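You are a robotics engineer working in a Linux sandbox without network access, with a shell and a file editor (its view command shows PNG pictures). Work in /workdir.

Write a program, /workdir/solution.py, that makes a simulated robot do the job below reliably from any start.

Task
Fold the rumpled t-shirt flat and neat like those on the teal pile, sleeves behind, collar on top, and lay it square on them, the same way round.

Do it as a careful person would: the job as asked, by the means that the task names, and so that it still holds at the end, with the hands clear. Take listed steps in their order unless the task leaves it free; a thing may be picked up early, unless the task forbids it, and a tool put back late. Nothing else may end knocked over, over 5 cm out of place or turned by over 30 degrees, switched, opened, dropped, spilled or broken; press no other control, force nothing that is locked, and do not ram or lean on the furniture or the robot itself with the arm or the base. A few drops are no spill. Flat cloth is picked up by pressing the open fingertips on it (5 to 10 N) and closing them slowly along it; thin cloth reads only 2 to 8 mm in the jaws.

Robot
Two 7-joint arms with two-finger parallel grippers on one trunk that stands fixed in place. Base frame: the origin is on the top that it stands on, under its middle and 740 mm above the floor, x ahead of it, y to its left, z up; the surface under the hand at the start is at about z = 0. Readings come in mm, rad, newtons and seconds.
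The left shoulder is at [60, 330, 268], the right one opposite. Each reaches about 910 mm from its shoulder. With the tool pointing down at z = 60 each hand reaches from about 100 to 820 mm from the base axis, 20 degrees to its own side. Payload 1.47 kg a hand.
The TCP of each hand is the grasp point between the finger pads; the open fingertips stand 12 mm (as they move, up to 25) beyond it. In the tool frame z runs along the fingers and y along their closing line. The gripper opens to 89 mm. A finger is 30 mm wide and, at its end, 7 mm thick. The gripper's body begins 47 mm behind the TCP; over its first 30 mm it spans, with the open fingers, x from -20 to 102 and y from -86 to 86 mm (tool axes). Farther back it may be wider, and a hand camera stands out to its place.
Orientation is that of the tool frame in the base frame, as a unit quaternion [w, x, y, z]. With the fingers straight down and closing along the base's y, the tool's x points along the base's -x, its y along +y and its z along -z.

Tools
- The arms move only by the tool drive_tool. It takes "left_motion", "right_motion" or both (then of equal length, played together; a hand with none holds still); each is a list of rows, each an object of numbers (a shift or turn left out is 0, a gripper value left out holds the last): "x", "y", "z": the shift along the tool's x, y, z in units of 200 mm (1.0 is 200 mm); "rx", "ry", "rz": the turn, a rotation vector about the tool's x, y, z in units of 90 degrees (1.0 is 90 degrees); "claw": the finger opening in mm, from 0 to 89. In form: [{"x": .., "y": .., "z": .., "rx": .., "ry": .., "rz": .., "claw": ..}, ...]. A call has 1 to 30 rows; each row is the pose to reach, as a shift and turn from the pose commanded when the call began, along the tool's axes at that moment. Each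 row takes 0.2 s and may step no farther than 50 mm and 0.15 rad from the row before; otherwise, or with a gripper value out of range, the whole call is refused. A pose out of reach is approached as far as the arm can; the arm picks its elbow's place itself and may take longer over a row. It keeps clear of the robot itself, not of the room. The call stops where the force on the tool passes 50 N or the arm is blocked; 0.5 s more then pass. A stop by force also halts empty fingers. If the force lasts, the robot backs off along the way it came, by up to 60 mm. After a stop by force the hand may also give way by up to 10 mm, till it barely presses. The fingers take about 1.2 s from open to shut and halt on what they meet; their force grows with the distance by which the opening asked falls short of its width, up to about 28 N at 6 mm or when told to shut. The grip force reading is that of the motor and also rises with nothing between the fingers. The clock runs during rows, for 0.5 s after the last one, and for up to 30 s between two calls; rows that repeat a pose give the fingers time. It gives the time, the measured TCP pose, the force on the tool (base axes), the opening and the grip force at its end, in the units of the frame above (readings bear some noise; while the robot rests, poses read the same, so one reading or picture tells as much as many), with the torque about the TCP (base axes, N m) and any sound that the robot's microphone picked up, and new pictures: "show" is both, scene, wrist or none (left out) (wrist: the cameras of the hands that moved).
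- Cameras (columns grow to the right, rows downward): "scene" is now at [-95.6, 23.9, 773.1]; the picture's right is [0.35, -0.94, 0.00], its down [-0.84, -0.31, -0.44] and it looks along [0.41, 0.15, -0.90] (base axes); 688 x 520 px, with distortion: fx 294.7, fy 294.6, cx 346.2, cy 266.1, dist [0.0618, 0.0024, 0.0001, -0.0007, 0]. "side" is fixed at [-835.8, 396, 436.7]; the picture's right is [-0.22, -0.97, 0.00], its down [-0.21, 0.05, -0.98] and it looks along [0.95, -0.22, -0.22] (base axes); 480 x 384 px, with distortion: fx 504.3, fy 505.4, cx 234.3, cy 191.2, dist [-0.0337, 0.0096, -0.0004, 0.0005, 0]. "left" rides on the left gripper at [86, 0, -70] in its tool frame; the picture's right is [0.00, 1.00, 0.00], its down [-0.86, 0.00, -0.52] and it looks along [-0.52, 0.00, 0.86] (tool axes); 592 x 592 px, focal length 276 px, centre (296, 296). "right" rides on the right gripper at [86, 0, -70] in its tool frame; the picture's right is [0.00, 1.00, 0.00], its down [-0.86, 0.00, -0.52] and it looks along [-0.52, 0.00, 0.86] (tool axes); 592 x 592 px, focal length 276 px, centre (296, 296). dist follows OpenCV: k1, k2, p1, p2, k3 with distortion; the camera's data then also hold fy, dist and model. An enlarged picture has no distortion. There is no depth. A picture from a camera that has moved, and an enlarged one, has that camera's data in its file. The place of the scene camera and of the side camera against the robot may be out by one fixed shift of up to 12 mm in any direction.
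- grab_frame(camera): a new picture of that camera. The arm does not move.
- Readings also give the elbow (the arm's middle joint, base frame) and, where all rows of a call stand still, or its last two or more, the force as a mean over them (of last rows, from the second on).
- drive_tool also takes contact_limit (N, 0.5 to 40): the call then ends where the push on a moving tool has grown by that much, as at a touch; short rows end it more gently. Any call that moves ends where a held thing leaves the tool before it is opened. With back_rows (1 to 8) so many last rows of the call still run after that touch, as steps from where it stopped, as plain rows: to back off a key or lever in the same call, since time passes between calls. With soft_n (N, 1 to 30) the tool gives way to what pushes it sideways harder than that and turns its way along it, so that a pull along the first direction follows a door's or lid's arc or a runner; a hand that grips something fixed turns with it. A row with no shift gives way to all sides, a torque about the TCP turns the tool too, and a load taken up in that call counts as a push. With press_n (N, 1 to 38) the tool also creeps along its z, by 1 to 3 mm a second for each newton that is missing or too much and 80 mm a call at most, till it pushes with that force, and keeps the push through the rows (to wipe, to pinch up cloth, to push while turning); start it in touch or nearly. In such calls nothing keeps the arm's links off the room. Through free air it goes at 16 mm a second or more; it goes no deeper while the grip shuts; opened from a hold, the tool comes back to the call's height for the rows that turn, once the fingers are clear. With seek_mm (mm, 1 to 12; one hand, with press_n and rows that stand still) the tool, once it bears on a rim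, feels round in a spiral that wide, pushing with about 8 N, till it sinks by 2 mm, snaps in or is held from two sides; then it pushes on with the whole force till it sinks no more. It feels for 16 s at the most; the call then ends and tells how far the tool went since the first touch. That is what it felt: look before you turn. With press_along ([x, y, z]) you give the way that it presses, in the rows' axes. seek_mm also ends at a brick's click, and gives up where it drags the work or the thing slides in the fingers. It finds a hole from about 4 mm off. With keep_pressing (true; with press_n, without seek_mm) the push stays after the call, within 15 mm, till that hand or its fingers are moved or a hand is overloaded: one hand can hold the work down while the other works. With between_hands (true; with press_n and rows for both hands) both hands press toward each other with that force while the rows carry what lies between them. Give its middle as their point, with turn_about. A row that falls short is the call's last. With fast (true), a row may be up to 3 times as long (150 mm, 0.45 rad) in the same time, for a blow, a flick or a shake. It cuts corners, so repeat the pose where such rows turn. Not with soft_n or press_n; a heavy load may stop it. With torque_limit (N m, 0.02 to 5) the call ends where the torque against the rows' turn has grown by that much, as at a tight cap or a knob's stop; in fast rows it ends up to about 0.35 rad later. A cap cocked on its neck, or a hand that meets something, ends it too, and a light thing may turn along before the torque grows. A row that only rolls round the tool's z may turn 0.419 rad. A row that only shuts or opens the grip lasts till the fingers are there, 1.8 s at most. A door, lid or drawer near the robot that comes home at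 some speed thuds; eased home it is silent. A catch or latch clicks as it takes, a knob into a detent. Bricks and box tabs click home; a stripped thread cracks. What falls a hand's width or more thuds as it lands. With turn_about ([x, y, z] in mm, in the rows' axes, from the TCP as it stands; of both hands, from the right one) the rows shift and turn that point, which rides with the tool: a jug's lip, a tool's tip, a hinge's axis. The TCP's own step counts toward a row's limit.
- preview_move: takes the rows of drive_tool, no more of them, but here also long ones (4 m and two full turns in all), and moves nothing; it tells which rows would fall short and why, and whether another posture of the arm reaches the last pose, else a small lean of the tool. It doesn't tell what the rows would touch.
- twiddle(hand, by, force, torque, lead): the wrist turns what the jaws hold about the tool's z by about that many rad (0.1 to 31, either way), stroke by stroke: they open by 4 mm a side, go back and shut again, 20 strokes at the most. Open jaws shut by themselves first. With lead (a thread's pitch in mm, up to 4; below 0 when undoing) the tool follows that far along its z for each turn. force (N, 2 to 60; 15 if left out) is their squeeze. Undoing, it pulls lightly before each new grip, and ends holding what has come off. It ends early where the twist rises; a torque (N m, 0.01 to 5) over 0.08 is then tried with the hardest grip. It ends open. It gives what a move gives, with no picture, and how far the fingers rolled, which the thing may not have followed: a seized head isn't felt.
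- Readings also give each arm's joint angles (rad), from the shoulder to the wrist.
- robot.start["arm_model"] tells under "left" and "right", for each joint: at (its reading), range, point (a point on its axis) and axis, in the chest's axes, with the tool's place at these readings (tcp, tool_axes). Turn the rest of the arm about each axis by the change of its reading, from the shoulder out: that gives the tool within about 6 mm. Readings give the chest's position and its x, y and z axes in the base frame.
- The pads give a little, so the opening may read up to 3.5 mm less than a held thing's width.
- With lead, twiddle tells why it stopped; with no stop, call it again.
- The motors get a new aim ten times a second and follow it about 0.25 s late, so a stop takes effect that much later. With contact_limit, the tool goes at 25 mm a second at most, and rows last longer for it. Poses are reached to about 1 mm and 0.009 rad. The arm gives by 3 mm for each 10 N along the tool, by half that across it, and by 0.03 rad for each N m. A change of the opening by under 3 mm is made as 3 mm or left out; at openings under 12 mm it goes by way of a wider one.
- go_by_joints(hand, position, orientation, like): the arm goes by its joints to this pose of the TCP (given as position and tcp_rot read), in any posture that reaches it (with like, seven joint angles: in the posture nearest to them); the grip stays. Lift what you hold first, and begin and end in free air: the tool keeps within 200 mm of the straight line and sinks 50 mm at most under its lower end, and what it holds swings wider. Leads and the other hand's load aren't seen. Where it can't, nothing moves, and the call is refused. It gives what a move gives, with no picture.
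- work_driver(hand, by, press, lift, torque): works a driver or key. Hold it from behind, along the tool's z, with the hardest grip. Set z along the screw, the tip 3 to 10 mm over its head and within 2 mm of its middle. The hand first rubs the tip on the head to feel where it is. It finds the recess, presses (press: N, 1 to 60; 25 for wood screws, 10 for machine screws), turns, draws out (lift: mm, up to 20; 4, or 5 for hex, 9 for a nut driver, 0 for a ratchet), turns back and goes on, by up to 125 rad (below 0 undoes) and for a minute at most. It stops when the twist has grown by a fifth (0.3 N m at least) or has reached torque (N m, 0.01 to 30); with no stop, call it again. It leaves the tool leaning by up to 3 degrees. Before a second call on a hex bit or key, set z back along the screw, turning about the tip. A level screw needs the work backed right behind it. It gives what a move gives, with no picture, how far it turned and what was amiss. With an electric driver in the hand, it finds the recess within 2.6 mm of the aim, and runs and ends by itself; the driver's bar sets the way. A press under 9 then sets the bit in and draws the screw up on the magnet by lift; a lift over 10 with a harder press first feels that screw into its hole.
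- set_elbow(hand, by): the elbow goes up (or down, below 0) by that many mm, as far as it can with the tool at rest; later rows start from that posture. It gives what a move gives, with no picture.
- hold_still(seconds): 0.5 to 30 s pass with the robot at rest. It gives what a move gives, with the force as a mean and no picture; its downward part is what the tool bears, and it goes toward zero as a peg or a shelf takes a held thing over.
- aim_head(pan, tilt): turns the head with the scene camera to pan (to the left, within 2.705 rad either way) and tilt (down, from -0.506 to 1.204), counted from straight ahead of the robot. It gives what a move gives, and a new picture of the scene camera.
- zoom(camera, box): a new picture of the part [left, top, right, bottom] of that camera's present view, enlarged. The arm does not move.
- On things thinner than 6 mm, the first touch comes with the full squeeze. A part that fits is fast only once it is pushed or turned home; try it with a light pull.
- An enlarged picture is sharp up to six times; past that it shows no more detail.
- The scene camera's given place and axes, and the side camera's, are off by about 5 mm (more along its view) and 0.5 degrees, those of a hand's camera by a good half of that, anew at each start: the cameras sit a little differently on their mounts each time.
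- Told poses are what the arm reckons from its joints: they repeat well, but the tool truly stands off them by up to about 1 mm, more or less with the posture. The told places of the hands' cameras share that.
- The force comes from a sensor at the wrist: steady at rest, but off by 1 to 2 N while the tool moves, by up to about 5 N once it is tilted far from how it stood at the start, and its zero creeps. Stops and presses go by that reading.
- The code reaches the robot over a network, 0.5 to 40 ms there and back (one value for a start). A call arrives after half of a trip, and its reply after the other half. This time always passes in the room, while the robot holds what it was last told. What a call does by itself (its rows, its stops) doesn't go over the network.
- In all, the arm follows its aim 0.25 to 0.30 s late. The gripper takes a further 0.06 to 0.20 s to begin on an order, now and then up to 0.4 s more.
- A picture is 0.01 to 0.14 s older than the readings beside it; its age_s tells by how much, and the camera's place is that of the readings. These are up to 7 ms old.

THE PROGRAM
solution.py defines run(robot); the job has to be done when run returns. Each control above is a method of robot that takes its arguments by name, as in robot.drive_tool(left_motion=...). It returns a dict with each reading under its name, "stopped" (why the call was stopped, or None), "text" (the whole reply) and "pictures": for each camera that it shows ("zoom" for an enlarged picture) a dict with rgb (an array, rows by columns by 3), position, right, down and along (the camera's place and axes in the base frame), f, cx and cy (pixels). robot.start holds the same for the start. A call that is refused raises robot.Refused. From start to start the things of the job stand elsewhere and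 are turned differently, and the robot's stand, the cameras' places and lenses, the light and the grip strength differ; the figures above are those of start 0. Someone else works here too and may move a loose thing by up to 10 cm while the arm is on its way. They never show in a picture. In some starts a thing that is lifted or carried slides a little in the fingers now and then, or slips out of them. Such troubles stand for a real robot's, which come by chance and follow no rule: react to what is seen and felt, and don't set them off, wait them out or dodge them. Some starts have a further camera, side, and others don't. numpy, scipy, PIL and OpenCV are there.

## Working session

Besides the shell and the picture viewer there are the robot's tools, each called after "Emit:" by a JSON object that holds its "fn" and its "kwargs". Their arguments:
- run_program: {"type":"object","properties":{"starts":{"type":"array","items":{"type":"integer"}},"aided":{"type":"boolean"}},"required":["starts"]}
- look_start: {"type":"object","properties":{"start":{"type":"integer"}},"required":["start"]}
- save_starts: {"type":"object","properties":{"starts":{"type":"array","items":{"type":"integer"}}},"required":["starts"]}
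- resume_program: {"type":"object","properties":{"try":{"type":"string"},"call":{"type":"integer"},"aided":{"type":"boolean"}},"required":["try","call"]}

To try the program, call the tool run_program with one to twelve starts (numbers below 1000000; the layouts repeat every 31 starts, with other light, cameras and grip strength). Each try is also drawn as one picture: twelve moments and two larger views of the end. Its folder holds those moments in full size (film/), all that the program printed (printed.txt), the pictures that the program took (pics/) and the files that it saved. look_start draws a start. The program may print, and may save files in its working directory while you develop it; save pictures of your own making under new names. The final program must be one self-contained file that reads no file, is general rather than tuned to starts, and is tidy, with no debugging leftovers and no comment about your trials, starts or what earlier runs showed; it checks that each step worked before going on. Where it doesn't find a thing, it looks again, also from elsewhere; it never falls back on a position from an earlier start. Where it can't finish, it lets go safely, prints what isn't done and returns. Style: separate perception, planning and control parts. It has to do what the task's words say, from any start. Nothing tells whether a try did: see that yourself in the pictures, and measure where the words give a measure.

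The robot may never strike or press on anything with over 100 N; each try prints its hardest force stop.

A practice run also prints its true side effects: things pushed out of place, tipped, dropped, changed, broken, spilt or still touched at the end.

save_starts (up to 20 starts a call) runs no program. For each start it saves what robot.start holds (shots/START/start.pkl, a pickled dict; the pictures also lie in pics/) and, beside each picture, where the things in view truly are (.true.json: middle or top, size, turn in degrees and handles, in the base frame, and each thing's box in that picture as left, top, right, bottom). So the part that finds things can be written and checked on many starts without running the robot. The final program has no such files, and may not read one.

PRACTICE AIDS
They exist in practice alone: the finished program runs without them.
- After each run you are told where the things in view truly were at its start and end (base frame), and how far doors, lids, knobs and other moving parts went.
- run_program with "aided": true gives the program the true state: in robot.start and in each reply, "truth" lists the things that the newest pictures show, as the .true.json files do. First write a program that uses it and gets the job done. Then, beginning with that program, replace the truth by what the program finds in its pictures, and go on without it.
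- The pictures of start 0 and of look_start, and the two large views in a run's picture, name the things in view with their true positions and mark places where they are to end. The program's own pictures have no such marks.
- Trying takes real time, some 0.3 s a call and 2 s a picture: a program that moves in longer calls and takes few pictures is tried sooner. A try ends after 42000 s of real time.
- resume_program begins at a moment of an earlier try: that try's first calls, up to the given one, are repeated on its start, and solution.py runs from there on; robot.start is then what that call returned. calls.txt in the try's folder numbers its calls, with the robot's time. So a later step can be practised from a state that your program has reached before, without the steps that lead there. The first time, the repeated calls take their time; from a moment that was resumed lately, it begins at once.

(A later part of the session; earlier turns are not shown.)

Emit:
{"fn": "run_program", "kwargs": {"starts": [1,2,3,13,22,25,28,29,0,4,7,12], "aided": true}}

```text
start 1: the program ran to its end; ended at 301 s after 199 calls; force stops 0; side effects: none; picture: runs/010_start1/film.png
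truly, at the start (base frame, mm): teal t-shirt middle [169.0, -30.0, 26.0], its own corners (two of the hem, then the upper outer ends) [[183.0, -43.0, 1.0], [172.0, 23.0, 1.0], [165.0, 64.0, 5.0], [204.0, -122.0, 1.0]], the middle of its top edge [210.0, 77.0, 1.0], 24% lying open; folded teal t-shirt middle [290.0, -231.0, 31.0], turned -88.0 degrees; folded teal t-shirt middle [289.0, -239.0, 10.0], turned -91.0 degrees
truly, at the end (base frame, mm): teal t-shirt middle [283.0, -206.0, 54.0], its own corners (two of the hem, then the upper outer ends) [[377.0, -194.0, 43.0], [363.0, -264.0, 43.0], [312.0, -218.0, 43.0], [289.0, -228.0, 56.0]], the middle of its top edge [378.0, -190.0, 58.0], 28% lying open; folded teal t-shirt middle [290.0, -231.0, 31.0], turned -88.0 degrees; folded teal t-shirt middle [289.0, -239.0, 10.0], turned -91.0 degrees
], [373.0, -87.0, 228.0], [308.0, -173.0, 113.0], [281.0, -84.0, 303.0]], 'neck': [370.0, -140.0, 359.0], 'top_z': 443.0}
[281s/4478]    held l: [ 352. -125.  427.] o=4.8 F=[0.0, 0.8, -1.1] r: [ 212. -130.  426.] o=4.4 F=[0.4, 0.2, -0.3]
[281s/4485]       truth {'own_corners': [[369.0, -121.0, 339.0], [376.0, -91.0, 232.0], [316.0, -179.0, 117.0], [282.0, -86.0, 307.0]], 'neck': [371.0, -140.0, 364.0], 'top_z': 446.0}
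[282s/4538]    held l: [ 356. -148.  403.] o=4.8 F=[0.1, 0.5, -0.5] r: [ 213. -155.  402.] o=4.4 F=[0.6, 0.1, -0.6]
[282s/4545]       truth {'own_corners': [[370.0, -141.0, 315.0], [374.0, -117.0, 203.0], [308.0, -199.0, 91.0], [289.0, -114.0, 284.0]], 'neck': [370.0, -162.0, 336.0], 'top_z': 426.0}
[285s/4665]    held l: [ 362. -332.  227.] o=4.8 F=[0.2, 0.9, -0.4] r: [ 221. -338.  228.] o=4.4 F=[1.0, -0.8, -1.2]
[285s/4672]       truth {'own_corners': [[379.0, -329.0, 138.0], [369.0, -273.0, 49.0], [313.0, -220.0, 48.0], [294.0, -306.0, 104.0]], 'neck': [376.0, -345.0, 158.0], 'top_z': 245.0}
[287s/4762]    held l: [ 356. -224.  148.] o=4.8 F=[-0.2, 0.7, 0.0] r: [ 215. -229.  147.] o=4.4 F=[1.0, -1.1, -0.6]
[287s/4770]       truth {'own_corners': [[374.0, -233.0, 60.0], [366.0, -270.0, 43.0], [312.0, -219.0, 44.0], [280.0, -253.0, 59.0]], 'neck': [377.0, -273.0, 95.0], 'top_z': 166.0}
[290s/4876]    held l: [ 355. -123.   50.] o=4.8 F=[0.0, 0.2, 1.0] r: [ 211. -130.   49.] o=4.4 F=[1.1, -1.0, -0.1]
[290s/4885]       truth {'own_corners': [[377.0, -193.0, 44.0], [363.0, -264.0, 43.0], [312.0, -218.0, 43.0], [289.0, -227.0, 56.0]], 'neck': [377.0, -186.0, 58.0], 'top_z': 86.0}
[301s/5035] STACKED ['it sticks out over the pile', 'its front is not on top in the middle'] {'name': 'teal t-shirt', 'centre': [283.0, -206.0, 54.0], 'corners': [[387.0, -272.0, 43.0], [380.0, -113.0, 40.0], [186.0, -117.0, 48.0], [230.0, -333.0, 40.0]], 'top_z': 86.0, 'own_corners': [[377.0, -194.0, 43.0], [363.0, -264.0, 43.0], [312.0, -218.0, 43.0], [289.0, -228.0, 56.0]], 'lies_open': 0.28, 'neck': [378.0, -190.0, 58.0]}
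[301s/5035]    local corners [[89.0, -50.0], [89.0, 110.0], [-105.0, 114.0], [-70.0, -104.0]] neck [84. 33.]
[301s/5035] The shirt has to be folded again: it sticks out over the pile and its front is not on top in the middle
[301s/5039]       truth {'own_corners': [[377.0, -194.0, 43.0], [363.0, -264.0, 43.0], [312.0, -218.0, 43.0], [289.0, -228.0, 56.0]], 'neck': [378.0, -190.0, 58.0], 'top_z': 86.0}
[301s/5039] The shirt lies folded on the pile.

start 2: the program ran to its end; ended at 427 s after 235 calls; force stops 0; side effects: none; picture: runs/010_start2/film.png
truly, at the start (base frame, mm): teal t-shirt middle [298.0, 14.0, 26.0], its own corners (two of the hem, then the upper outer ends) [[284.0, 27.0, 1.0], [293.0, -39.0, 1.0], [299.0, -81.0, 5.0], [266.0, 107.0, 1.0]], the middle of its top edge [253.0, -92.0, 1.0], 24% lying open; folded teal t-shirt middle [318.0, 348.0, 31.0], turned 90.0 degrees; folded teal t-shirt middle [319.0, 357.0, 10.0], turned 88.0 degrees
truly, at the end (base frame, mm): teal t-shirt middle [348.0, -8.0, 14.0], its own corners (two of the hem, then the upper outer ends) [[424.0, -174.0, 11.0], [312.0, -161.0, 2.0], [345.0, -68.0, 1.0], [395.0, 108.0, 1.0]], the middle of its top edge [359.0, 166.0, 2.0], 39% lying open; folded teal t-shirt middle [318.0, 350.0, 31.0], turned 90.0 degrees; folded teal t-shirt middle [319.0, 359.0, 10.0], turned 87.0 degrees
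.   4.] o=4.0 F=[0.4, -0.9, 6.3] r: [ 331. -264.    7.] o=4.4 F=[-1.0, -0.2, 6.4]
[373s/6640]    held l: [458. 192. 321.] o=4.0 F=[-0.6, -0.5, -0.4] r: [ 459. -214.  323.] o=4.4 F=[-0.2, 0.2, 0.1]
[375s/6684]    stopped: stopped in row 7 (left hand): the force on the tool changed by as much as was asked; the commanded pose now lies on the row's line, as far along as the tool got
[375s/6700]    held l: [458. 208. 321.] o=4.0 F=[-0.4, -1.8, -0.3] r: [ 459. -231.  323.] o=4.4 F=[-0.1, 1.2, 0.2]
[377s/6732]       truth {'own_corners': [[465.0, -158.0, 165.0], [446.0, -220.0, 310.0], [425.0, 12.0, 102.0], [449.0, 165.0, 172.0]], 'neck': [448.0, 193.0, 285.0], 'top_z': 351.0}
[378s/6760]    held l: [457. 210. 324.] o=4.0 F=[-1.1, -2.4, -0.6] r: [ 457. -229.  325.] o=4.4 F=[0.0, 1.3, 0.1]
[381s/6857]    held l: [169. 210.  40.] o=4.0 F=[-1.2, -2.7, -0.8] r: [ 168. -231.   40.] o=4.4 F=[0.2, 0.8, 0.3]
[382s/6894]    held l: [167. 210.  25.] o=4.0 F=[-1.0, -2.3, -0.5] r: [ 168. -229.   26.] o=4.4 F=[0.2, 0.6, 0.6]
[396s/7010] shirt at [217.  -7.] area 776 seen 0.87 len 469 neck [117. 112.] 171 fit 7.8 up False prints [] hem [[115.0, -124.0], [147.0, 201.0]] fit 5.5
[396s/7010]       truth {'own_corners': [[299.0, -161.0, 2.0], [129.0, -212.0, 3.0], [316.0, -1.0, 1.0], [289.0, 165.0, 2.0]], 'neck': [172.0, 197.0, 2.0], 'top_z': 33.0}
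[396s/7010]       cheat neck [199. 206.] 73 fit 8.8
[396s/7011] ERRAND draw out ('right',) pinch [146. 209.   0.] 126 0 landing [ 332. -324.  545.] [332. 196.  25.] 90 {'right': 1}
[407s/7166]    pinched l: [380. 400. 385.] o=40.0 F=[-0.5, -0.3, 0.1] r: [143. 214.   5.] o=4.4 F=[-0.8, 0.0, 6.3]
[413s/7285]    ! right hand out of reach, approached as far as the arm can: row 1
[415s/7325]    ! right hand out of reach, approached as far as the arm can: row 1
[415s/7325]    held l: [380. 400. 385.] o=40.0 F=[-0.5, -0.3, 0.0] r: [ 332. -324.  545.] o=4.0 F=[-0.2, 0.0, 0.0]
[416s/7361]       truth {'own_corners': [[359.0, -454.0, 200.0], [298.0, -298.0, 134.0], [334.0, -335.0, 246.0], [381.0, -315.0, 444.0]], 'neck': [335.0, -305.0, 502.0], 'top_z': 573.0}
[418s/7395]    ! right hand out of reach, approached as far as the arm can: row 1
[418s/7395]    held l: [380. 400. 385.] o=40.0 F=[-0.6, -0.3, 0.1] r: [ 332. -324.  546.] o=4.0 F=[-0.4, 0.0, -0.3]
[424s/7533]    held l: [380. 400. 385.] o=40.0 F=[-0.4, -0.3, 0.2] r: [331. 193.  22.] o=4.0 F=[-0.1, 0.0, 0.3]
[427s/7580] The shirt is not folded on the pile: the shirt would not come out neat

start 3: the program ran to its end; ended at 408 s after 228 calls; force stops 0; side effects: none; picture: runs/010_start3/film.png
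truly, at the start (base frame, mm): teal t-shirt middle [175.0, -67.0, 26.0], its own corners (two of the hem, then the upper outer ends) [[161.0, -54.0, 1.0], [169.0, -120.0, 1.0], [175.0, -162.0, 5.0], [144.0, 26.0, 1.0]], the middle of its top edge [129.0, -173.0, 1.0], 24% lying open; folded teal t-shirt middle [270.0, 149.0, 31.0], turned 98.0 degrees; folded teal t-shirt middle [268.0, 152.0, 10.0], turned 95.0 degrees
truly, at the end (base frame, mm): teal t-shirt middle [223.0, -215.0, 9.0], its own corners (two of the hem, then the upper outer ends) [[180.0, 59.0, 2.0], [315.0, -178.0, 19.0], [239.0, -442.0, 10.0], [356.0, -122.0, 1.0]], the middle of its top edge [277.0, -363.0, 2.0], 46% lying open; folded teal t-shirt middle [287.0, 146.0, 31.0], turned 87.0 degrees; folded teal t-shirt middle [270.0, 164.0, 10.0], turned 94.0 degrees
13] ERRAND draw out ('right',) pinch [139. -96.   0.] 167 0 landing [332.  69. 545.] [ 332. -451.   25.] 90 {'right': 0}
[353s/6607]    pinched l: [380. 400. 385.] o=40.0 F=[0.2, 0.5, -0.1] r: [137. -95.   4.] o=3.6 F=[0.0, 0.1, 4.3]
[358s/6709]    held l: [380. 400. 385.] o=40.0 F=[0.1, 0.3, 0.0] r: [331.  70. 543.] o=3.6 F=[0.6, 0.5, 0.0]
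[360s/6743]       truth {'own_corners': [[301.0, 52.0, 59.0], [365.0, 25.0, 227.0], [330.0, 79.0, 550.0], [285.0, 36.0, 122.0]], 'neck': [282.0, 84.0, 368.0], 'top_z': 564.0}
[360s/6757]    held l: [380. 400. 385.] o=40.0 F=[0.1, 0.2, 0.0] r: [332.  70. 545.] o=3.6 F=[0.4, 0.6, 0.0]
[366s/6935]    held l: [380. 400. 385.] o=40.0 F=[0.0, 0.3, 0.1] r: [ 330. -448.   23.] o=3.6 F=[0.2, 0.8, 0.3]
[370s/7030]    ! right hand out of reach, approached as far as the arm can: row 1
[375s/7045] shirt at [ 338. -286.] area 518 seen 1.00 len 466 neck [ 410. -216.] -2 fit 5.8 up False prints [] hem [[396.0, -171.0], [332.0, -486.0]] fit 6.5
[375s/7045]       truth {'own_corners': [[320.0, -54.0, 14.0], [335.0, -230.0, 12.0], [360.0, -476.0, 39.0], [284.0, -103.0, 22.0]], 'neck': [294.0, -303.0, 22.0], 'top_z': 58.0}
[375s/7045]       cheat neck [ 274. -314.] 173 fit 8.4
[375s/7047] ERRAND spread ('left', 'right') pinch [ 325. -286.    0.] 89 431 landing [ 435. -226.  325.] [ 190. -226.   25.] 90 {'left': 0, 'right': 0}
[392s/7223]    pinched l: [332. -74.   2.] o=4.0 F=[1.2, 1.5, 8.3] r: [ 323. -502.    1.] o=4.7 F=[1.5, 1.1, 7.0]
[395s/7297]    held l: [436.  -9. 320.] o=4.0 F=[0.1, 0.7, -0.3] r: [ 436. -439.  322.] o=4.7 F=[0.6, 0.9, 0.2]
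[398s/7370]    stopped: stopped in row 11 (left hand): the force on the tool changed by as much as was asked; the commanded pose now lies on the row's line, as far along as the tool got
[399s/7388]    held l: [436.  32. 320.] o=4.0 F=[0.4, -1.3, -0.1] r: [ 435. -481.  321.] o=4.7 F=[-0.1, 2.4, 0.2]
[400s/7431]       truth {'own_corners': [[435.0, 53.0, 328.0], [449.0, -187.0, 155.0], [454.0, -471.0, 311.0], [428.0, -134.0, 65.0]], 'neck': [429.0, -374.0, 175.0], 'top_z': 345.0}
[401s/7466]    held l: [435.  30. 325.] o=4.0 F=[-0.2, -1.2, -0.3] r: [ 436. -482.  325.] o=4.7 F=[0.4, 2.2, 0.4]
[404s/7545]    held l: [189.  30.  57.] o=4.0 F=[-0.1, -1.0, -0.3] r: [ 189. -480.   56.] o=4.7 F=[0.0, 2.1, 0.2]
[405s/7566]    held l: [190.  31.  25.] o=4.0 F=[-0.1, -1.2, -0.1] r: [ 190. -482.   25.] o=4.7 F=[-0.1, 2.4, 0.1]
[408s/7601] The shirt is not folded on the pile: the shirt would not come out neat

start 13: the program ran to its end; ended at 37 s after 30 calls; force stops 0; side effects: none; picture: runs/010_start13/film.png
truly, at the start (base frame, mm): teal t-shirt middle [269.0, 97.0, 26.0], its own corners (two of the hem, then the upper outer ends) [[250.0, 98.0, 1.0], [300.0, 54.0, 1.0], [332.0, 26.0, 5.0], [184.0, 147.0, 1.0]], the middle of its top edge [304.0, -12.0, 1.0], 24% lying open; folded teal t-shirt middle [264.0, 410.0, 31.0], turned 108.0 degrees; folded teal t-shirt middle [262.0, 414.0, 10.0], turned 105.0 degrees
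truly, at the end (base frame, mm): teal t-shirt middle [269.0, 97.0, 26.0], its own corners (two of the hem, then the upper outer ends) [[250.0, 98.0, 1.0], [300.0, 54.0, 1.0], [332.0, 26.0, 5.0], [184.0, 147.0, 1.0]], the middle of its top edge [304.0, -12.0, 1.0], 24% lying open; folded teal t-shirt middle [264.0, 410.0, 31.0], turned 108.0 degrees; folded teal t-shirt middle [262.0, 414.0, 10.0], turned 105.0 degrees
[13s/31] pile False [([264.0, 410.0, 31.0], 198.0), ([262.0, 414.0, 10.0], 195.0)]
[21s/55] pile False [([264.0, 410.0, 31.0], 198.0), ([262.0, 414.0, 10.0], 195.0)]
[25s/69] pile False [([264.0, 410.0, 31.0], 198.0), ([262.0, 414.0, 10.0], 195.0)]
[29s/82] pile False [([264.0, 410.0, 31.0], 198.0), ([262.0, 414.0, 10.0], 195.0)]
[37s/108] pile False [([264.0, 410.0, 31.0], 198.0), ([262.0, 414.0, 10.0], 195.0)]
[37s/108] The shirt is not folded on the pile: the pile was not found

start 22: the program ran to its end; ended at 342 s after 196 calls; force stops 1, the hardest at 50 N; side effects: none; picture: runs/010_start22/film.png
truly, at the start (base frame, mm): teal t-shirt middle [196.0, -64.0, 26.0], its own corners (two of the hem, then the upper outer ends) [[177.0, -62.0, 1.0], [224.0, -110.0, 1.0], [254.0, -139.0, 5.0], [114.0, -9.0, 1.0]], the middle of its top edge [225.0, -176.0, 1.0], 24% lying open; folded teal t-shirt middle [285.0, 154.0, 31.0], turned 88.0 degrees; folded teal t-shirt middle [286.0, 165.0, 10.0], turned 86.0 degrees
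truly, at the end (base frame, mm): teal t-shirt middle [334.0, -201.0, 14.0], its own corners (two of the hem, then the upper outer ends) [[249.0, -35.0, 2.0], [377.0, -144.0, 5.0], [334.0, -451.0, 1.0], [417.0, -15.0, 4.0]], the middle of its top edge [344.0, -245.0, 8.0], 38% lying open
4645]    pinched l: [ 275. -106.    1.] o=4.3 F=[-1.3, -0.6, 7.8] r: [ 344. -504.    3.] o=4.3 F=[0.8, -0.1, 6.5]
[280s/4850]    held l: [436.  -4. 321.] o=4.3 F=[-0.4, -0.3, -0.5] r: [ 434. -408.  322.] o=4.3 F=[-0.3, 0.1, 0.2]
[283s/4966]    stopped: stopped in row 11 (right hand): the force on the tool changed by as much as was asked; the commanded pose now lies on the row's line, as far along as the tool got
[284s/4993]    held l: [436.  32. 320.] o=4.3 F=[-0.2, -2.4, -0.7] r: [ 434. -445.  322.] o=4.3 F=[-0.4, 1.6, 0.0]
[285s/5050]       truth {'own_corners': [[436.0, 42.0, 340.0], [426.0, -205.0, 162.0], [464.0, -436.0, 304.0], [436.0, -216.0, 109.0]], 'neck': [446.0, -404.0, 293.0], 'top_z': 370.0}
[287s/5147]    held l: [435.  33. 325.] o=4.3 F=[-0.3, -2.3, -0.7] r: [ 436. -444.  325.] o=4.3 F=[-0.1, 2.0, 0.2]
[290s/5306]    held l: [192.  32.  55.] o=4.3 F=[-0.2, -2.4, -0.3] r: [ 191. -445.   54.] o=4.3 F=[-0.3, 1.7, 0.3]
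[290s/5347]    held l: [190.  32.  25.] o=4.3 F=[-0.2, -1.5, -0.4] r: [ 190. -445.   26.] o=4.3 F=[-0.3, 1.3, 0.3]
[305s/5476] shirt at [ 248. -226.] area 506 seen 0.90 len 496 neck [ 155. -122.] 174 fit 6.2 up False prints [] hem [[182.0, -447.0], [170.0, -121.0]] fit 5.9
[305s/5476]       truth {'own_corners': [[183.0, 19.0, 13.0], [268.0, -205.0, 2.0], [211.0, -449.0, 7.0], [344.0, -212.0, 2.0]], 'neck': [186.0, -419.0, 2.0], 'top_z': 53.0}
[305s/5477] ERRAND draw out ('right',) pinch [ 186. -456.    0.] -105 0 landing [332.  69. 545.] [ 332. -451.   25.] -90 {'right': 0}
[318s/5601]    pinched l: [379. 399. 385.] o=40.3 F=[-0.1, -0.3, -0.6] r: [ 188. -452.    6.] o=4.3 F=[-4.4, 1.5, 9.7]
[323s/5710]    ! right hand out of reach, approached as far as the arm can: row 1
[325s/5759]    ! right hand out of reach, approached as far as the arm can: row 1
[329s/5843]    held l: [379. 400. 385.] o=40.3 F=[-0.2, -0.1, -0.5] r: [330.  70. 544.] o=4.1 F=[-0.5, -0.2, -0.4]
[330s/5879]       truth {'own_corners': [[268.0, 73.0, 80.0], [351.0, 136.0, 254.0], [332.0, 72.0, 533.0], [375.0, 155.0, 119.0]], 'neck': [346.0, 34.0, 344.0], 'top_z': 564.0}
[331s/5896]    held l: [379. 400. 385.] o=40.3 F=[-0.2, -0.1, -0.4] r: [332.  69. 546.] o=4.1 F=[-0.6, -0.4, -0.6]
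[335s/5992]    ! right hand out of reach, approached as far as the arm can: row 1
[339s/6084]    held l: [379. 400. 385.] o=40.3 F=[-0.4, -0.4, -0.4] r: [ 333. -452.   26.] o=4.1 F=[-0.1, -0.1, -0.3]
[342s/6117] The shirt is not folded on the pile: the shirt would not come out neat

start 25: the program ran to its end; ended at 409 s after 230 calls; force stops 0; side effects: none; picture: runs/010_start25/film.png
truly, at the start (base frame, mm): teal t-shirt middle [339.0, -126.0, 26.0], its own corners (two of the hem, then the upper outer ends) [[321.0, -120.0, 1.0], [358.0, -176.0, 1.0], [382.0, -211.0, 5.0], [269.0, -56.0, 1.0]], the middle of its top edge [345.0, -241.0, 1.0], 24% lying open; folded teal t-shirt middle [272.0, 210.0, 31.0], turned 120.0 degrees; folded teal t-shirt middle [269.0, 221.0, 10.0], turned 118.0 degrees
truly, at the end (base frame, mm): teal t-shirt middle [309.0, -178.0, 7.0], its own corners (two of the hem, then the upper outer ends) [[200.0, -31.0, 12.0], [217.0, -335.0, 14.0], [441.0, -361.0, 10.0], [422.0, 25.0, 9.0]], the middle of its top edge [478.0, -179.0, 4.0], 72% lying open; folded teal t-shirt middle [272.0, 210.0, 31.0], turned 120.0 degrees; folded teal t-shirt middle [269.0, 221.0, 10.0], turned 118.0 degrees
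 207. -100.  190.] o=3.2 F=[0.0, -0.4, -0.2] r: [ 207. -352.  189.] o=2.3 F=[0.6, 0.3, 0.1]
[356s/6129]       truth {'own_corners': [[450.0, -108.0, 3.0], [447.0, -409.0, 9.0], [148.0, -355.0, 122.0], [244.0, -42.0, 129.0]], 'neck': [168.0, -236.0, 183.0], 'top_z': 212.0}
[359s/6199]    held l: [ 404. -102.   12.] o=3.2 F=[-0.7, 0.0, 0.5] r: [ 404. -350.   12.] o=2.9 F=[-0.3, 0.6, 1.8]
[359s/6205]       truth {'own_corners': [[459.0, -108.0, 5.0], [451.0, -409.0, 9.0], [324.0, -322.0, 16.0], [360.0, -68.0, 9.0]], 'neck': [378.0, -242.0, 38.0], 'top_z': 61.0}
[374s/6291]    HALVED z 1 site [ 332. -226.] 0 prints [array([-13.,   4.])] extent [ -84. -180.] [130. 202.]
[374s/6291]       local neck [ 61. -19.] corners [[126.0, 118.0], [119.0, -183.0], [-8.0, -96.0], [28.0, 158.0]]
[374s/6292] shirt at [ 355. -215.] area 700 seen 0.95 len 406 neck [ 250. -304.] -173 fit 6.5 up False prints [[-79.0, -72.0]] hem [[445.0, -126.0], [438.0, -385.0]] fit 3.7
[374s/6292]       truth {'own_corners': [[458.0, -108.0, 4.0], [451.0, -409.0, 9.0], [324.0, -322.0, 15.0], [360.0, -68.0, 9.0]], 'neck': [393.0, -245.0, 20.0], 'top_z': 59.0}
[374s/6292]       cheat hem [[445.0, -126.0], [438.0, -385.0]] 3.7
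[374s/6293] ERRAND turn over ('left', 'right') pinch [ 442. -255.    0.] 88 259 landing [ 477. -186.  417.] [ 187. -186.   25.] 90 {'left': 0, 'right': 0}
[395s/6563]    pinched l: [ 445. -127.    3.] o=4.3 F=[-2.3, -0.1, 6.9] r: [ 439. -385.    2.] o=4.0 F=[-1.3, 0.3, 7.1]
[398s/6625]    held l: [476. -56. 412.] o=4.3 F=[-0.4, -0.5, -0.3] r: [ 476. -315.  414.] o=4.0 F=[0.8, 0.4, -0.2]
[400s/6658]    stopped: stopped in row 5 (right hand): the force on the tool changed by as much as was asked; the commanded pose now lies on the row's line, as far along as the tool got
[400s/6670]    held l: [476. -45. 413.] o=4.3 F=[-0.3, -1.4, 0.1] r: [ 475. -327.  414.] o=4.0 F=[0.6, 2.3, -0.2]
[400s/6674]       truth {'own_corners': [[477.0, -24.0, 412.0], [476.0, -349.0, 420.0], [511.0, -342.0, 78.0], [501.0, -21.0, 86.0]], 'neck': [466.0, -176.0, 17.0], 'top_z': 433.0}
[402s/6691]    held l: [476. -45. 416.] o=4.3 F=[-0.3, -1.9, -0.4] r: [ 477. -327.  418.] o=4.0 F=[0.6, 1.9, -0.5]
[404s/6738]    held l: [186. -45. 100.] o=4.3 F=[-0.2, -2.0, 0.1] r: [ 187. -331.   98.] o=4.0 F=[0.5, 2.2, 0.0]
[406s/6759]    held l: [187. -45.  25.] o=4.0 F=[-0.2, -1.1, 0.5] r: [ 187. -327.   25.] o=4.0 F=[0.7, 1.7, -0.1]
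[409s/6811] The shirt is not folded on the pile: the shirt would not come out neat

start 28: the program ran to its end; ended at 288 s after 194 calls; force stops 0; side effects: none; picture: runs/010_start28/film.png
truly, at the start (base frame, mm): teal t-shirt middle [242.0, 7.0, 26.0], its own corners (two of the hem, then the upper outer ends) [[227.0, 18.0, 1.0], [242.0, -47.0, 1.0], [253.0, -88.0, 5.0], [200.0, 96.0, 1.0]], the middle of its top edge [209.0, -104.0, 1.0], 24% lying open; folded teal t-shirt middle [328.0, 222.0, 31.0], turned 89.0 degrees; folded teal t-shirt middle [330.0, 232.0, 10.0], turned 86.0 degrees
truly, at the end (base frame, mm): teal t-shirt middle [334.0, 197.0, 55.0], its own corners (two of the hem, then the upper outer ends) [[216.0, 141.0, 19.0], [257.0, 281.0, 43.0], [363.0, 175.0, 43.0], [298.0, 177.0, 51.0]], the middle of its top edge [277.0, 237.0, 57.0], 30% lying open; folded teal t-shirt middle [328.0, 222.0, 31.0], turned 89.0 degrees; folded teal t-shirt middle [330.0, 232.0, 10.0], turned 86.0 degrees
as far as the arm can: row 1
[264s/4741]    held l: [408. 118. 427.] o=2.8 F=[-0.2, 0.0, -0.2] r: [266. 121. 427.] o=6.0 F=[0.4, -0.4, 0.1]
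[264s/4747]       truth {'own_corners': [[211.0, 100.0, 400.0], [250.0, 131.0, 191.0], [363.0, 144.0, 92.0], [307.0, 99.0, 351.0]], 'neck': [272.0, 134.0, 307.0], 'top_z': 448.0}
[267s/4845]    ! right hand out of reach, approached as far as the arm can: row 1
[267s/4845]    held l: [408. 143. 402.] o=2.8 F=[0.0, 0.2, -0.2] r: [266. 145. 402.] o=6.0 F=[0.5, -0.5, 0.1]
[267s/4853]       truth {'own_corners': [[211.0, 124.0, 376.0], [250.0, 157.0, 166.0], [364.0, 170.0, 67.0], [307.0, 123.0, 326.0]], 'neck': [272.0, 159.0, 282.0], 'top_z': 423.0}
[271s/5006]    ! right hand out of reach, approached as far as the arm can: row 1
[271s/5006]    held l: [411. 327. 227.] o=2.3 F=[0.0, -0.1, -0.1] r: [269. 329. 228.] o=6.0 F=[0.4, -0.9, -0.1]
[271s/5012]       truth {'own_corners': [[217.0, 314.0, 193.0], [257.0, 282.0, 43.0], [365.0, 178.0, 49.0], [308.0, 314.0, 144.0]], 'neck': [280.0, 346.0, 111.0], 'top_z': 251.0}
[273s/5150]    held l: [411. 219. 147.] o=2.3 F=[0.5, 0.1, 0.3] r: [269. 220. 147.] o=5.3 F=[0.5, -0.9, 0.0]
[273s/5159]       truth {'own_corners': [[222.0, 200.0, 110.0], [257.0, 282.0, 43.0], [364.0, 177.0, 48.0], [301.0, 211.0, 64.0]], 'neck': [283.0, 317.0, 80.0], 'top_z': 169.0}
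[275s/5271]    held l: [408. 118.  50.] o=2.3 F=[0.2, 0.0, 0.1] r: [265. 120.  50.] o=5.3 F=[0.7, -1.2, 1.7]
[275s/5279]       truth {'own_corners': [[217.0, 142.0, 16.0], [257.0, 281.0, 43.0], [363.0, 175.0, 43.0], [299.0, 177.0, 53.0]], 'neck': [277.0, 235.0, 58.0], 'top_z': 94.0}
[288s/5418] STACKED ['it sticks out over the pile', 'its front is not on top in the middle'] {'name': 'teal t-shirt', 'centre': [334.0, 197.0, 55.0], 'corners': [[216.0, 115.0, 24.0], [389.0, 94.0, 58.0], [430.0, 284.0, 65.0], [256.0, 312.0, 53.0]], 'top_z': 93.0, 'own_corners': [[216.0, 141.0, 19.0], [257.0, 281.0, 43.0], [363.0, 175.0, 43.0], [298.0, 177.0, 51.0]], 'lies_open': 0.3, 'neck': [277.0, 237.0, 57.0]}
[288s/5418]    local corners [[112.0, 106.0], [-61.0, 125.0], [-99.0, -66.0], [75.0, -91.0]] neck [ 53. -16.]
[288s/5418] The shirt has to be folded again: it sticks out over the pile and its front is not on top in the middle
[288s/5421]       truth {'own_corners': [[216.0, 141.0, 19.0], [257.0, 281.0, 43.0], [363.0, 175.0, 43.0], [298.0, 177.0, 51.0]], 'neck': [277.0, 237.0, 57.0], 'top_z': 93.0}
[288s/5421] The shirt lies folded on the pile.

start 29: the program ran to its end; ended at 458 s after 244 calls; force stops 0; side effects: none; picture: runs/010_start29/film.png
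truly, at the start (base frame, mm): teal t-shirt middle [257.0, -202.0, 26.0], its own corners (two of the hem, then the upper outer ends) [[243.0, -189.0, 1.0], [251.0, -255.0, 1.0], [257.0, -297.0, 5.0], [226.0, -109.0, 1.0]], the middle of its top edge [211.0, -308.0, 1.0], 24% lying open; folded teal t-shirt middle [240.0, 135.0, 31.0], turned 103.0 degrees; folded teal t-shirt middle [238.0, 137.0, 10.0], turned 101.0 degrees
truly, at the end (base frame, mm): teal t-shirt middle [239.0, -268.0, 6.0], its own corners (two of the hem, then the upper outer ends) [[166.0, -28.0, 32.0], [351.0, -55.0, 2.0], [434.0, -397.0, 4.0], [271.0, -330.0, 13.0]], the middle of its top edge [183.0, -459.0, 2.0], 70% lying open
w 1
[368s/6532] shirt at [ 316. -263.] area 442 seen 1.00 len 428 neck [ 252. -260.] -174 fit 4.8 up False prints [] hem [[292.0, -340.0], [285.0, -76.0]] fit 6.3
[368s/6532]       truth {'own_corners': [[299.0, -53.0, 12.0], [326.0, -60.0, 9.0], [335.0, -260.0, 1.0], [372.0, -348.0, 1.0]], 'neck': [352.0, -432.0, 6.0], 'top_z': 49.0}
[368s/6532]       cheat neck [ 363. -392.] -16 fit 6.7
[368s/6534] ERRAND spread ('left', 'right') pinch [ 312. -263.    0.] 93 393 landing [ 458. -245.  325.] [ 168. -245.   25.] 90 {'left': 0, 'right': 0}
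[393s/6907]    pinched l: [302. -69.   2.] o=4.4 F=[0.2, 0.3, 6.9] r: [ 322. -460.   -0.] o=4.8 F=[0.3, -1.4, 5.5]
[396s/7019]    held l: [457. -49. 320.] o=4.4 F=[0.2, 0.0, -0.5] r: [ 457. -442.  322.] o=4.4 F=[0.0, -0.2, -0.7]
[398s/7065]    stopped: stopped in row 7 (right hand): the force on the tool changed by as much as was asked; the commanded pose now lies on the row's line, as far along as the tool got
[400s/7105]    held l: [458. -32. 320.] o=4.4 F=[-0.1, -0.9, -0.3] r: [ 458. -458.  322.] o=4.4 F=[0.1, 1.2, -0.1]
[401s/7134]       truth {'own_corners': [[457.0, -10.0, 334.0], [465.0, -56.0, 106.0], [479.0, -400.0, 52.0], [486.0, -331.0, 222.0]], 'neck': [463.0, -442.0, 312.0], 'top_z': 353.0}
[402s/7158]    held l: [458. -32. 326.] o=4.4 F=[0.2, -1.5, -0.2] r: [ 458. -459.  325.] o=4.4 F=[0.2, 1.2, -0.6]
[406s/7220]    held l: [167. -31.  40.] o=4.0 F=[0.0, -0.7, -0.6] r: [ 169. -456.   39.] o=4.4 F=[0.2, 0.7, -0.2]
[406s/7237]    held l: [168. -32.  25.] o=4.0 F=[-0.1, -1.5, -0.2] r: [ 168. -459.   25.] o=4.4 F=[0.1, 0.9, -0.3]
[439s/7370] shirt at [ 278. -250.] area 1069 seen 0.94 len 481 neck [ 285. -458.] -80 fit 3.5 up False prints [] hem [[140.0, -452.0], [146.0, -137.0]] fit 5.4
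[439s/7370]       truth {'own_corners': [[166.0, -28.0, 32.0], [351.0, -55.0, 2.0], [434.0, -397.0, 4.0], [271.0, -330.0, 13.0]], 'neck': [183.0, -459.0, 2.0], 'top_z': 36.0}
[439s/7370]       cheat neck [ 186. -462.] -97 fit 7.0
[439s/7371] ERRAND draw out ('right',) pinch [ 136. -459.    0.] -110 0 landing [332.  50. 545.] [ 332. -470.   25.] -90 {'right': 0}
[456s/7457]    stopped: stopped in row 8 (right hand): the held thing left the tool; the commanded pose is now the measured one
[456s/7457]    pinched l: [381. 400. 385.] o=88.8 F=[-0.2, -0.3, 0.0] r: [ 138. -455.    6.] o=34.4 F=[-0.2, 0.4, 0.6]
[456s/7457] Trying again: a hand has no cloth
[458s/7475] The shirt is not folded on the pile: the shirt would not come out neat

start 0: the program ran to its end; ended at 269 s after 173 calls; force stops 4, the hardest at 50 N; side effects: none; picture: runs/010_start0/film.png
truly, at the start (base frame, mm): teal t-shirt middle [209.0, 155.0, 26.0], its own corners (two of the hem, then the upper outer ends) [[226.0, 147.0, 1.0], [194.0, 206.0, 1.0], [173.0, 243.0, 5.0], [273.0, 79.0, 1.0]], the middle of its top edge [212.0, 270.0, 1.0], 24% lying open; folded teal t-shirt middle [239.0, -53.0, 31.0], turned -84.0 degrees; folded teal t-shirt middle [241.0, -58.0, 10.0], turned -87.0 degrees
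truly, at the end (base frame, mm): teal t-shirt middle [329.0, 402.0, 10.0], its own corners (two of the hem, then the upper outer ends) [[256.0, 584.0, 2.0], [304.0, 270.0, 2.0], [378.0, 164.0, 5.0], [370.0, 585.0, 14.0]], the middle of its top edge [367.0, 368.0, 30.0], 49% lying open; folded teal t-shirt middle [233.0, -44.0, 31.0], turned -100.0 degrees; folded teal t-shirt middle [244.0, -94.0, 10.0], turned -91.0 degrees
o=4.1 F=[-0.3, 2.0, -0.2]
[202s/2742]    held l: [166. 506.  41.] o=8.2 F=[-0.4, -1.7, -0.1] r: [170. 104.  38.] o=4.1 F=[-0.2, 2.0, 0.0]
[203s/2780]    held l: [168. 506.  25.] o=8.2 F=[-0.6, -1.6, -0.3] r: [168. 103.  24.] o=4.1 F=[-0.1, 1.3, 0.1]
[225s/3307] shirt at [279. 310.] area 993 seen 0.99 len 495 neck [139. 403.] 172 fit 6.3 up False prints [] hem [[405.0, 480.0], [420.0, 222.0]] fit 3.3
[225s/3307]       truth {'own_corners': [[397.0, 507.0, 2.0], [426.0, 205.0, 10.0], [162.0, 99.0, 13.0], [179.0, 509.0, 32.0]], 'neck': [138.0, 307.0, 4.0], 'top_z': 55.0}
[225s/3307]       cheat neck [132. 300.] -176 fit 5.1
[225s/3314] ERRAND halve ('left', 'right') pinch [161. 302.   0.] 91 250 landing [423. 363. 385.] [385. 363.  12.] 90 {'left': 0, 'right': 1}
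[248s/4209]    pinched l: [160. 425.  12.] o=6.1 F=[1.3, -0.9, 8.2] r: [165. 180.   6.] o=6.1 F=[0.2, -0.6, 6.5]
[254s/4451]    ! left hand out of reach, approached as far as the arm can: row 1
[255s/4528]    held l: [424. 488. 384.] o=4.8 F=[-0.1, -0.8, -0.4] r: [423. 237. 384.] o=5.1 F=[0.0, 1.2, -0.3]
[255s/4536]       truth {'own_corners': [[423.0, 574.0, 137.0], [436.0, 272.0, 113.0], [431.0, 170.0, 352.0], [432.0, 586.0, 366.0]], 'neck': [393.0, 368.0, 389.0], 'top_z': 416.0}
[257s/4611]    held l: [423. 489. 386.] o=4.8 F=[-0.1, -1.1, -0.5] r: [423. 238. 386.] o=5.1 F=[-0.5, 0.9, -0.5]
[257s/4618]       truth {'own_corners': [[430.0, 573.0, 139.0], [431.0, 273.0, 114.0], [432.0, 170.0, 353.0], [431.0, 586.0, 367.0]], 'neck': [393.0, 368.0, 390.0], 'top_z': 417.0}
[258s/4658]    held l: [413. 488. 370.] o=4.8 F=[-0.2, -0.8, -0.7] r: [412. 238. 370.] o=5.1 F=[-0.6, 0.6, 0.0]
[258s/4664]       truth {'own_corners': [[408.0, 573.0, 123.0], [411.0, 272.0, 98.0], [421.0, 170.0, 337.0], [421.0, 585.0, 352.0]], 'neck': [383.0, 368.0, 373.0], 'top_z': 401.0}
[262s/4874]    held l: [188. 488. 190.] o=4.4 F=[-0.2, -0.7, -0.9] r: [189. 237. 189.] o=5.1 F=[-0.2, 0.8, -0.2]
[262s/4881]       truth {'own_corners': [[260.0, 579.0, 3.0], [295.0, 275.0, 9.0], [192.0, 165.0, 169.0], [204.0, 583.0, 166.0]], 'neck': [163.0, 367.0, 191.0], 'top_z': 220.0}
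[265s/5010]    held l: [386. 489.  13.] o=4.4 F=[-0.9, -0.6, 3.2] r: [386. 238.  14.] o=5.1 F=[-0.3, 1.0, 0.8]
[265s/5016]       truth {'own_corners': [[256.0, 584.0, 2.0], [304.0, 269.0, 2.0], [376.0, 161.0, 4.0], [371.0, 586.0, 16.0]], 'neck': [364.0, 370.0, 33.0], 'top_z': 58.0}
[269s/5180] The shirt is not folded on the pile: the shirt would not come out neat

start 4: the program ran to its end; ended at 41 s after 33 calls; force stops 0; side effects: none; picture: runs/010_start4/film.png
truly, at the start (base frame, mm): teal t-shirt middle [231.0, -17.0, 26.0], its own corners (two of the hem, then the upper outer ends) [[213.0, -13.0, 1.0], [255.0, -65.0, 1.0], [282.0, -97.0, 5.0], [155.0, 46.0, 1.0]], the middle of its top edge [249.0, -131.0, 1.0], 24% lying open; folded teal t-shirt middle [285.0, 296.0, 31.0], turned 84.0 degrees; folded teal t-shirt middle [287.0, 309.0, 10.0], turned 82.0 degrees
truly, at the end (base frame, mm): teal t-shirt middle [231.0, -17.0, 26.0], its own corners (two of the hem, then the upper outer ends) [[213.0, -13.0, 1.0], [255.0, -65.0, 1.0], [282.0, -97.0, 5.0], [155.0, 46.0, 1.0]], the middle of its top edge [249.0, -131.0, 1.0], 24% lying open; folded teal t-shirt middle [285.0, 296.0, 31.0], turned 84.0 degrees; folded teal t-shirt middle [287.0, 309.0, 10.0], turned 82.0 degrees
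[12s/27] pile False [([285.0, 296.0, 31.0], 174.0), ([287.0, 309.0, 10.0], 172.0)]
[16s/41] pile False [([285.0, 296.0, 31.0], 174.0), ([287.0, 309.0, 10.0], 172.0)]
[21s/54] pile False [([285.0, 296.0, 31.0], 174.0), ([287.0, 309.0, 10.0], 172.0)]
[28s/77] pile False [([285.0, 296.0, 31.0], 174.0), ([287.0, 309.0, 10.0], 172.0)]
[34s/92] pile False [([285.0, 296.0, 31.0], 174.0), ([287.0, 309.0, 10.0], 172.0)]
[41s/117] pile False [([285.0, 296.0, 31.0], 174.0), ([287.0, 309.0, 10.0], 172.0)]
[41s/117] The shirt is not folded on the pile: the pile was not found

start 7: the program ran to its end; ended at 384 s after 216 calls; force stops 0; side effects: none; picture: runs/010_start7/film.png
truly, at the start (base frame, mm): teal t-shirt middle [213.0, 123.0, 26.0], its own corners (two of the hem, then the upper outer ends) [[230.0, 115.0, 1.0], [203.0, 176.0, 1.0], [185.0, 214.0, 5.0], [271.0, 43.0, 1.0]], the middle of its top edge [226.0, 237.0, 1.0], 24% lying open; folded teal t-shirt middle [268.0, -238.0, 31.0], turned -71.0 degrees; folded teal t-shirt middle [271.0, -243.0, 10.0], turned -74.0 degrees
truly, at the end (base frame, mm): teal t-shirt middle [220.0, 178.0, 8.0], its own corners (two of the hem, then the upper outer ends) [[143.0, -96.0, 15.0], [248.0, 125.0, 1.0], [188.0, 430.0, 8.0], [403.0, 84.0, 6.0]], the middle of its top edge [312.0, 319.0, 2.0], 56% lying open; folded teal t-shirt middle [268.0, -238.0, 31.0], turned -71.0 degrees; folded teal t-shirt middle [271.0, -243.0, 10.0], turned -74.0 degrees
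, 'top_z': 38.0}
[319s/5693] ERRAND draw out ('left',) pinch [359. -27.   0.] -87 0 landing [ 332. -128.  545.] [332. 392.  25.] -90 {'left': 0}
[328s/5788]    pinched l: [359. -28.   2.] o=4.0 F=[-1.4, 0.4, 7.1] r: [ 380. -400.  385.] o=40.0 F=[0.3, 0.4, 0.2]
[332s/5867]    held l: [ 330. -126.  542.] o=4.0 F=[0.2, 0.1, 0.2] r: [ 380. -400.  385.] o=40.0 F=[0.1, 0.3, 0.2]
[334s/5898]       truth {'own_corners': [[348.0, -124.0, 50.0], [264.0, -78.0, 213.0], [330.0, -134.0, 544.0], [363.0, -75.0, 92.0]], 'neck': [384.0, -150.0, 330.0], 'top_z': 559.0}
[334s/5915]    held l: [ 331. -128.  545.] o=4.0 F=[0.4, 0.0, -0.1] r: [ 380. -400.  385.] o=40.0 F=[0.1, 0.3, 0.2]
[340s/6035]    held l: [331. 391.  24.] o=4.0 F=[0.1, -0.3, 0.9] r: [ 380. -400.  385.] o=40.0 F=[0.0, 0.3, 0.3]
[344s/6090]    ! left hand out of reach, approached as far as the arm can: row 1
[348s/6104] shirt at [342. 200.] area 501 seen 1.00 len 470 neck [267. 160.] -177 fit 4.6 up False prints [] hem [[282.0, 136.0], [330.0, 409.0]] fit 6.4
[348s/6104]       truth {'own_corners': [[330.0, -29.0, 14.0], [280.0, 156.0, 19.0], [356.0, 393.0, 30.0], [324.0, 69.0, 1.0]], 'neck': [393.0, 222.0, 17.0], 'top_z': 58.0}
[348s/6104]       cheat neck [398. 224.] -8 fit 7.2
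[348s/6105] ERRAND spread ('left', 'right') pinch [337. 200.   0.] 91 435 landing [458. 167. 325.] [168. 167.  25.] 90 {'left': 1, 'right': 1}
[366s/6257]    pinched l: [334. 415.   3.] o=6.0 F=[-0.3, -0.1, 4.9] r: [341. -16.   2.] o=3.6 F=[1.7, 0.1, 6.8]
[369s/6339]    held l: [457. 387. 325.] o=6.0 F=[0.3, -0.3, 0.4] r: [457. -50. 321.] o=3.6 F=[0.2, 1.1, -0.5]
[372s/6396]    stopped: stopped in row 10 (left hand): the force on the tool changed by as much as was asked; the commanded pose now lies on the row's line, as far along as the tool got
[373s/6414]    held l: [457. 421. 325.] o=6.0 F=[0.4, -2.1, 0.4] r: [457. -83. 320.] o=3.6 F=[0.5, 2.3, -0.4]
[374s/6454]       truth {'own_corners': [[456.0, -91.0, 335.0], [438.0, 140.0, 181.0], [476.0, 446.0, 360.0], [452.0, 93.0, 55.0]], 'neck': [468.0, 327.0, 159.0], 'top_z': 371.0}
[375s/6481]    held l: [458. 419. 326.] o=6.0 F=[0.4, -2.2, 0.7] r: [457. -85. 326.] o=3.6 F=[0.3, 2.4, -0.4]
[379s/6567]    held l: [167. 418.  40.] o=5.5 F=[0.2, -2.0, 0.5] r: [169. -86.  40.] o=3.6 F=[0.4, 2.4, -0.1]
[379s/6585]    held l: [168. 419.  25.] o=5.5 F=[0.0, -1.9, 0.7] r: [168. -86.  25.] o=3.6 F=[0.4, 2.3, 0.3]
[384s/6647] The shirt is not folded on the pile: the shirt would not come out neat

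start 12: the program ran to its end; ended at 421 s after 231 calls; force stops 0; side effects: none; picture: runs/010_start12/film.png
truly, at the start (base frame, mm): teal t-shirt middle [271.0, -248.0, 26.0], its own corners (two of the hem, then the upper outer ends) [[254.0, -240.0, 1.0], [286.0, -299.0, 1.0], [306.0, -336.0, 5.0], [208.0, -172.0, 1.0]], the middle of its top edge [267.0, -362.0, 1.0], 24% lying open; folded teal t-shirt middle [249.0, 135.0, 31.0], turned 62.0 degrees; folded teal t-shirt middle [256.0, 136.0, 10.0], turned 59.0 degrees
truly, at the end (base frame, mm): teal t-shirt middle [331.0, -299.0, 15.0], its own corners (two of the hem, then the upper outer ends) [[322.0, -53.0, 4.0], [353.0, -179.0, 4.0], [339.0, -455.0, 1.0], [355.0, -216.0, 1.0]], the middle of its top edge [353.0, -456.0, 12.0], 35% lying open
    held l: [435. -73. 321.] o=4.1 F=[-0.2, -0.2, 0.0] r: [ 436. -454.  321.] o=3.5 F=[0.2, 0.1, -0.1]
[357s/5987]    stopped: stopped in row 13 (right hand): the force on the tool changed by as much as was asked; the commanded pose now lies on the row's line, as far along as the tool got
[358s/6006]    held l: [435. -30. 322.] o=4.1 F=[0.2, -1.7, -0.1] r: [ 436. -497.  321.] o=3.5 F=[-0.1, 1.5, -0.4]
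[359s/6042]       truth {'own_corners': [[435.0, -24.0, 339.0], [430.0, -156.0, 89.0], [397.0, -484.0, 192.0], [451.0, -254.0, 189.0]], 'neck': [444.0, -469.0, 338.0], 'top_z': 353.0}
[361s/6073]    held l: [435. -31. 325.] o=4.1 F=[-0.2, -1.6, -0.7] r: [ 435. -498.  326.] o=3.5 F=[-0.2, 1.8, -0.5]
[364s/6143]    held l: [190. -35.  56.] o=4.1 F=[-0.1, -1.6, 0.2] r: [ 190. -499.   55.] o=3.5 F=[0.1, 1.7, -0.2]
[364s/6164]    held l: [190. -31.  25.] o=4.1 F=[0.1, -1.3, 0.4] r: [ 191. -498.   25.] o=3.5 F=[0.0, 1.8, -0.2]
[384s/6258] shirt at [ 248. -267.] area 559 seen 1.00 len 492 neck [ 164. -240.] -175 fit 7.0 up False prints [] hem [[206.0, -341.0], [184.0, -57.0]] fit 5.7
[384s/6258]       truth {'own_corners': [[205.0, -30.0, 13.0], [343.0, -159.0, 2.0], [247.0, -489.0, 8.0], [279.0, -256.0, 5.0]], 'neck': [205.0, -477.0, 33.0], 'top_z': 48.0}
[384s/6258]       cheat neck [ 204. -489.] -78 fit 12.2
[384s/6259] ERRAND draw out ('right',) pinch [ 159. -490.    0.] -138 0 landing [332.  10. 545.] [ 332. -510.   25.] -90 {'right': 1}
[396s/6366]    pinched l: [380. 400. 385.] o=40.0 F=[-0.2, -0.1, 0.0] r: [ 161. -488.    6.] o=3.5 F=[-0.2, 1.8, 5.4]
[400s/6458]    ! right hand out of reach, approached as far as the arm can: row 1
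[403s/6508]    ! right hand out of reach, approached as far as the arm can: row 1
[405s/6564]    ! right hand out of reach, approached as far as the arm can: row 1
[407s/6601]    held l: [380. 400. 385.] o=40.0 F=[-0.1, -0.1, 0.1] r: [331.  10. 544.] o=3.5 F=[0.2, 0.4, -0.4]
[409s/6631]       truth {'own_corners': [[297.0, 50.0, 87.0], [352.0, 18.0, 163.0], [357.0, -31.0, 429.0], [371.0, 20.0, 234.0]], 'neck': [352.0, 5.0, 495.0], 'top_z': 575.0}
[410s/6645]    held l: [380. 400. 385.] o=40.0 F=[-0.2, -0.3, 0.1] r: [332.  11. 545.] o=3.5 F=[-0.3, 0.5, 0.1]
[413s/6698]    ! right hand out of reach, approached as far as the arm can: row 1
[418s/6781]    held l: [380. 400. 385.] o=40.0 F=[-0.3, -0.2, 0.1] r: [ 330. -509.   26.] o=3.5 F=[0.1, 0.0, -0.1]
[422s/6856] The shirt is not folded on the pile: the shirt would not come out neat
```

```bash
cd /workdir; ls runs/010_start1 | head -80; for s in 1 2 3 22 25 28 29 0 7 12; do echo "== $s: $(grep -h -E 'ERRAND|Trying|HALVED' runs/010_start$s/log.txt | sed -E 's/^\[[0-9]+s\/[0-9]+\] *//; s/ERRAND ([a-z]+( [a-z]+)?) .*/\1/; s/HALVED ([a-z]+ [0-9]).*/(\1)/' | tr '\n' ';')"; done
```

```text
001_look.pkl
001_look.png
002_look.pkl
002_look.png
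003_look.pkl
003_look.png
004_look.pkl
004_look.png
005_look.pkl
005_look.png
006_drawout_scene.pkl
006_drawout_scene.png
007_look.pkl
007_look.png
008_spread_scene.pkl
008_spread_scene.png
009_look.pkl
009_look.png
010_drawout_scene.pkl
010_drawout_scene.png
011_look.pkl
011_look.png
012_spread_scene.pkl
012_spread_scene.png
013_look.pkl
013_look.png
014_pinched_left.pkl
014_pinched_left.png
015_pinched_right.pkl
015_pinched_right.png
016_halve_scene.pkl
016_halve_scene.png
017_halve_scene.pkl
017_halve_scene.png
018_halve_scene.pkl
018_halve_scene.png
019_halve_scene.pkl
019_halve_scene.png
020_halve_scene.pkl
020_halve_scene.png
021_look.pkl
021_look.png
022_look.pkl
022_look.png
023_look.pkl
023_look.png
024_look.pkl
024_look.png
025_pinched_left.pkl
025_pinched_left.png
026_pinched_right.pkl
026_pinched_right.png
027_stack_scene.pkl
027_stack_scene.png
028_held.pkl
028_held.png
029_stack_scene.pkl
029_stack_scene.png
030_held.pkl
030_held.png
031_stack_scene.pkl
031_stack_scene.png
032_held.pkl
032_held.png
033_stack_scene.pkl
033_stack_scene.png
034_held.pkl
034_held.png
035_stack_scene.pkl
035_stack_scene.png
036_held.pkl
036_held.png
037_stack_scene.pkl
037_stack_scene.png
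038_held.pkl
038_held.png
039_look.pkl
039_look.png
040_final_scene.pkl
040_final_scene.png
== 1: draw out;spread;draw out;spread;halve;(z 1);stack;Trying again: go_by_joints was refused: it found no way there; nothing moved;stack;
== 2: draw out;spread;draw out;spread;draw out;spread;draw out;spread;draw out;
== 3: draw out;spread;draw out;spread;draw out;spread;halve;(z 0);draw out;spread;
== 22: draw out;spread;draw out;Trying again: a hand has no cloth;draw out;Trying again: a hand has no cloth;draw out;spread;Trying again: stopped in row 1 (left hand): the force on the tool passed its limit at 50 N (the readings are from after the stop); the commanded pose is now the measured one;draw out;spread;draw out;
== 25: draw out;spread;turn over;draw out;spread;draw out;spread;halve;(z 1);turn over;
== 28: draw out;spread;Trying again: a hand has no cloth;draw out;spread;turn over;halve;(z 1);stack;
== 29: draw out;spread;draw out;spread;draw out;spread;draw out;spread;draw out;Trying again: a hand has no cloth;
== 0: draw out;Trying again: a hand has no cloth;draw out;draw out;Trying again: stopped in row 6 (left hand): the force on the tool passed its limit at 50 N (the readings are from after the stop); the commanded pose is now the measured one;draw out;Trying again: stopped in row 6 (left hand): the force on the tool passed its limit at 50 N (the readings are from after the stop); the commanded pose is now the measured one;draw out;Trying again: stopped in row 6 (left hand): the force on the tool passed its limit at 50 N (the readings are from after the stop); the commanded pose is now the measured one;draw out;Trying again: stopped in row 6 (left hand): the force on the tool passed its limit at 50 N (the readings are from after the stop); the commanded pose is now the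 measured one;draw out;spread;halve;
== 7: draw out;spread;draw out;spread;draw out;spread;halve;(z 1);draw out;spread;
== 12: draw out;spread;draw out;turn over;draw out;spread;draw out;spread;draw out;
```

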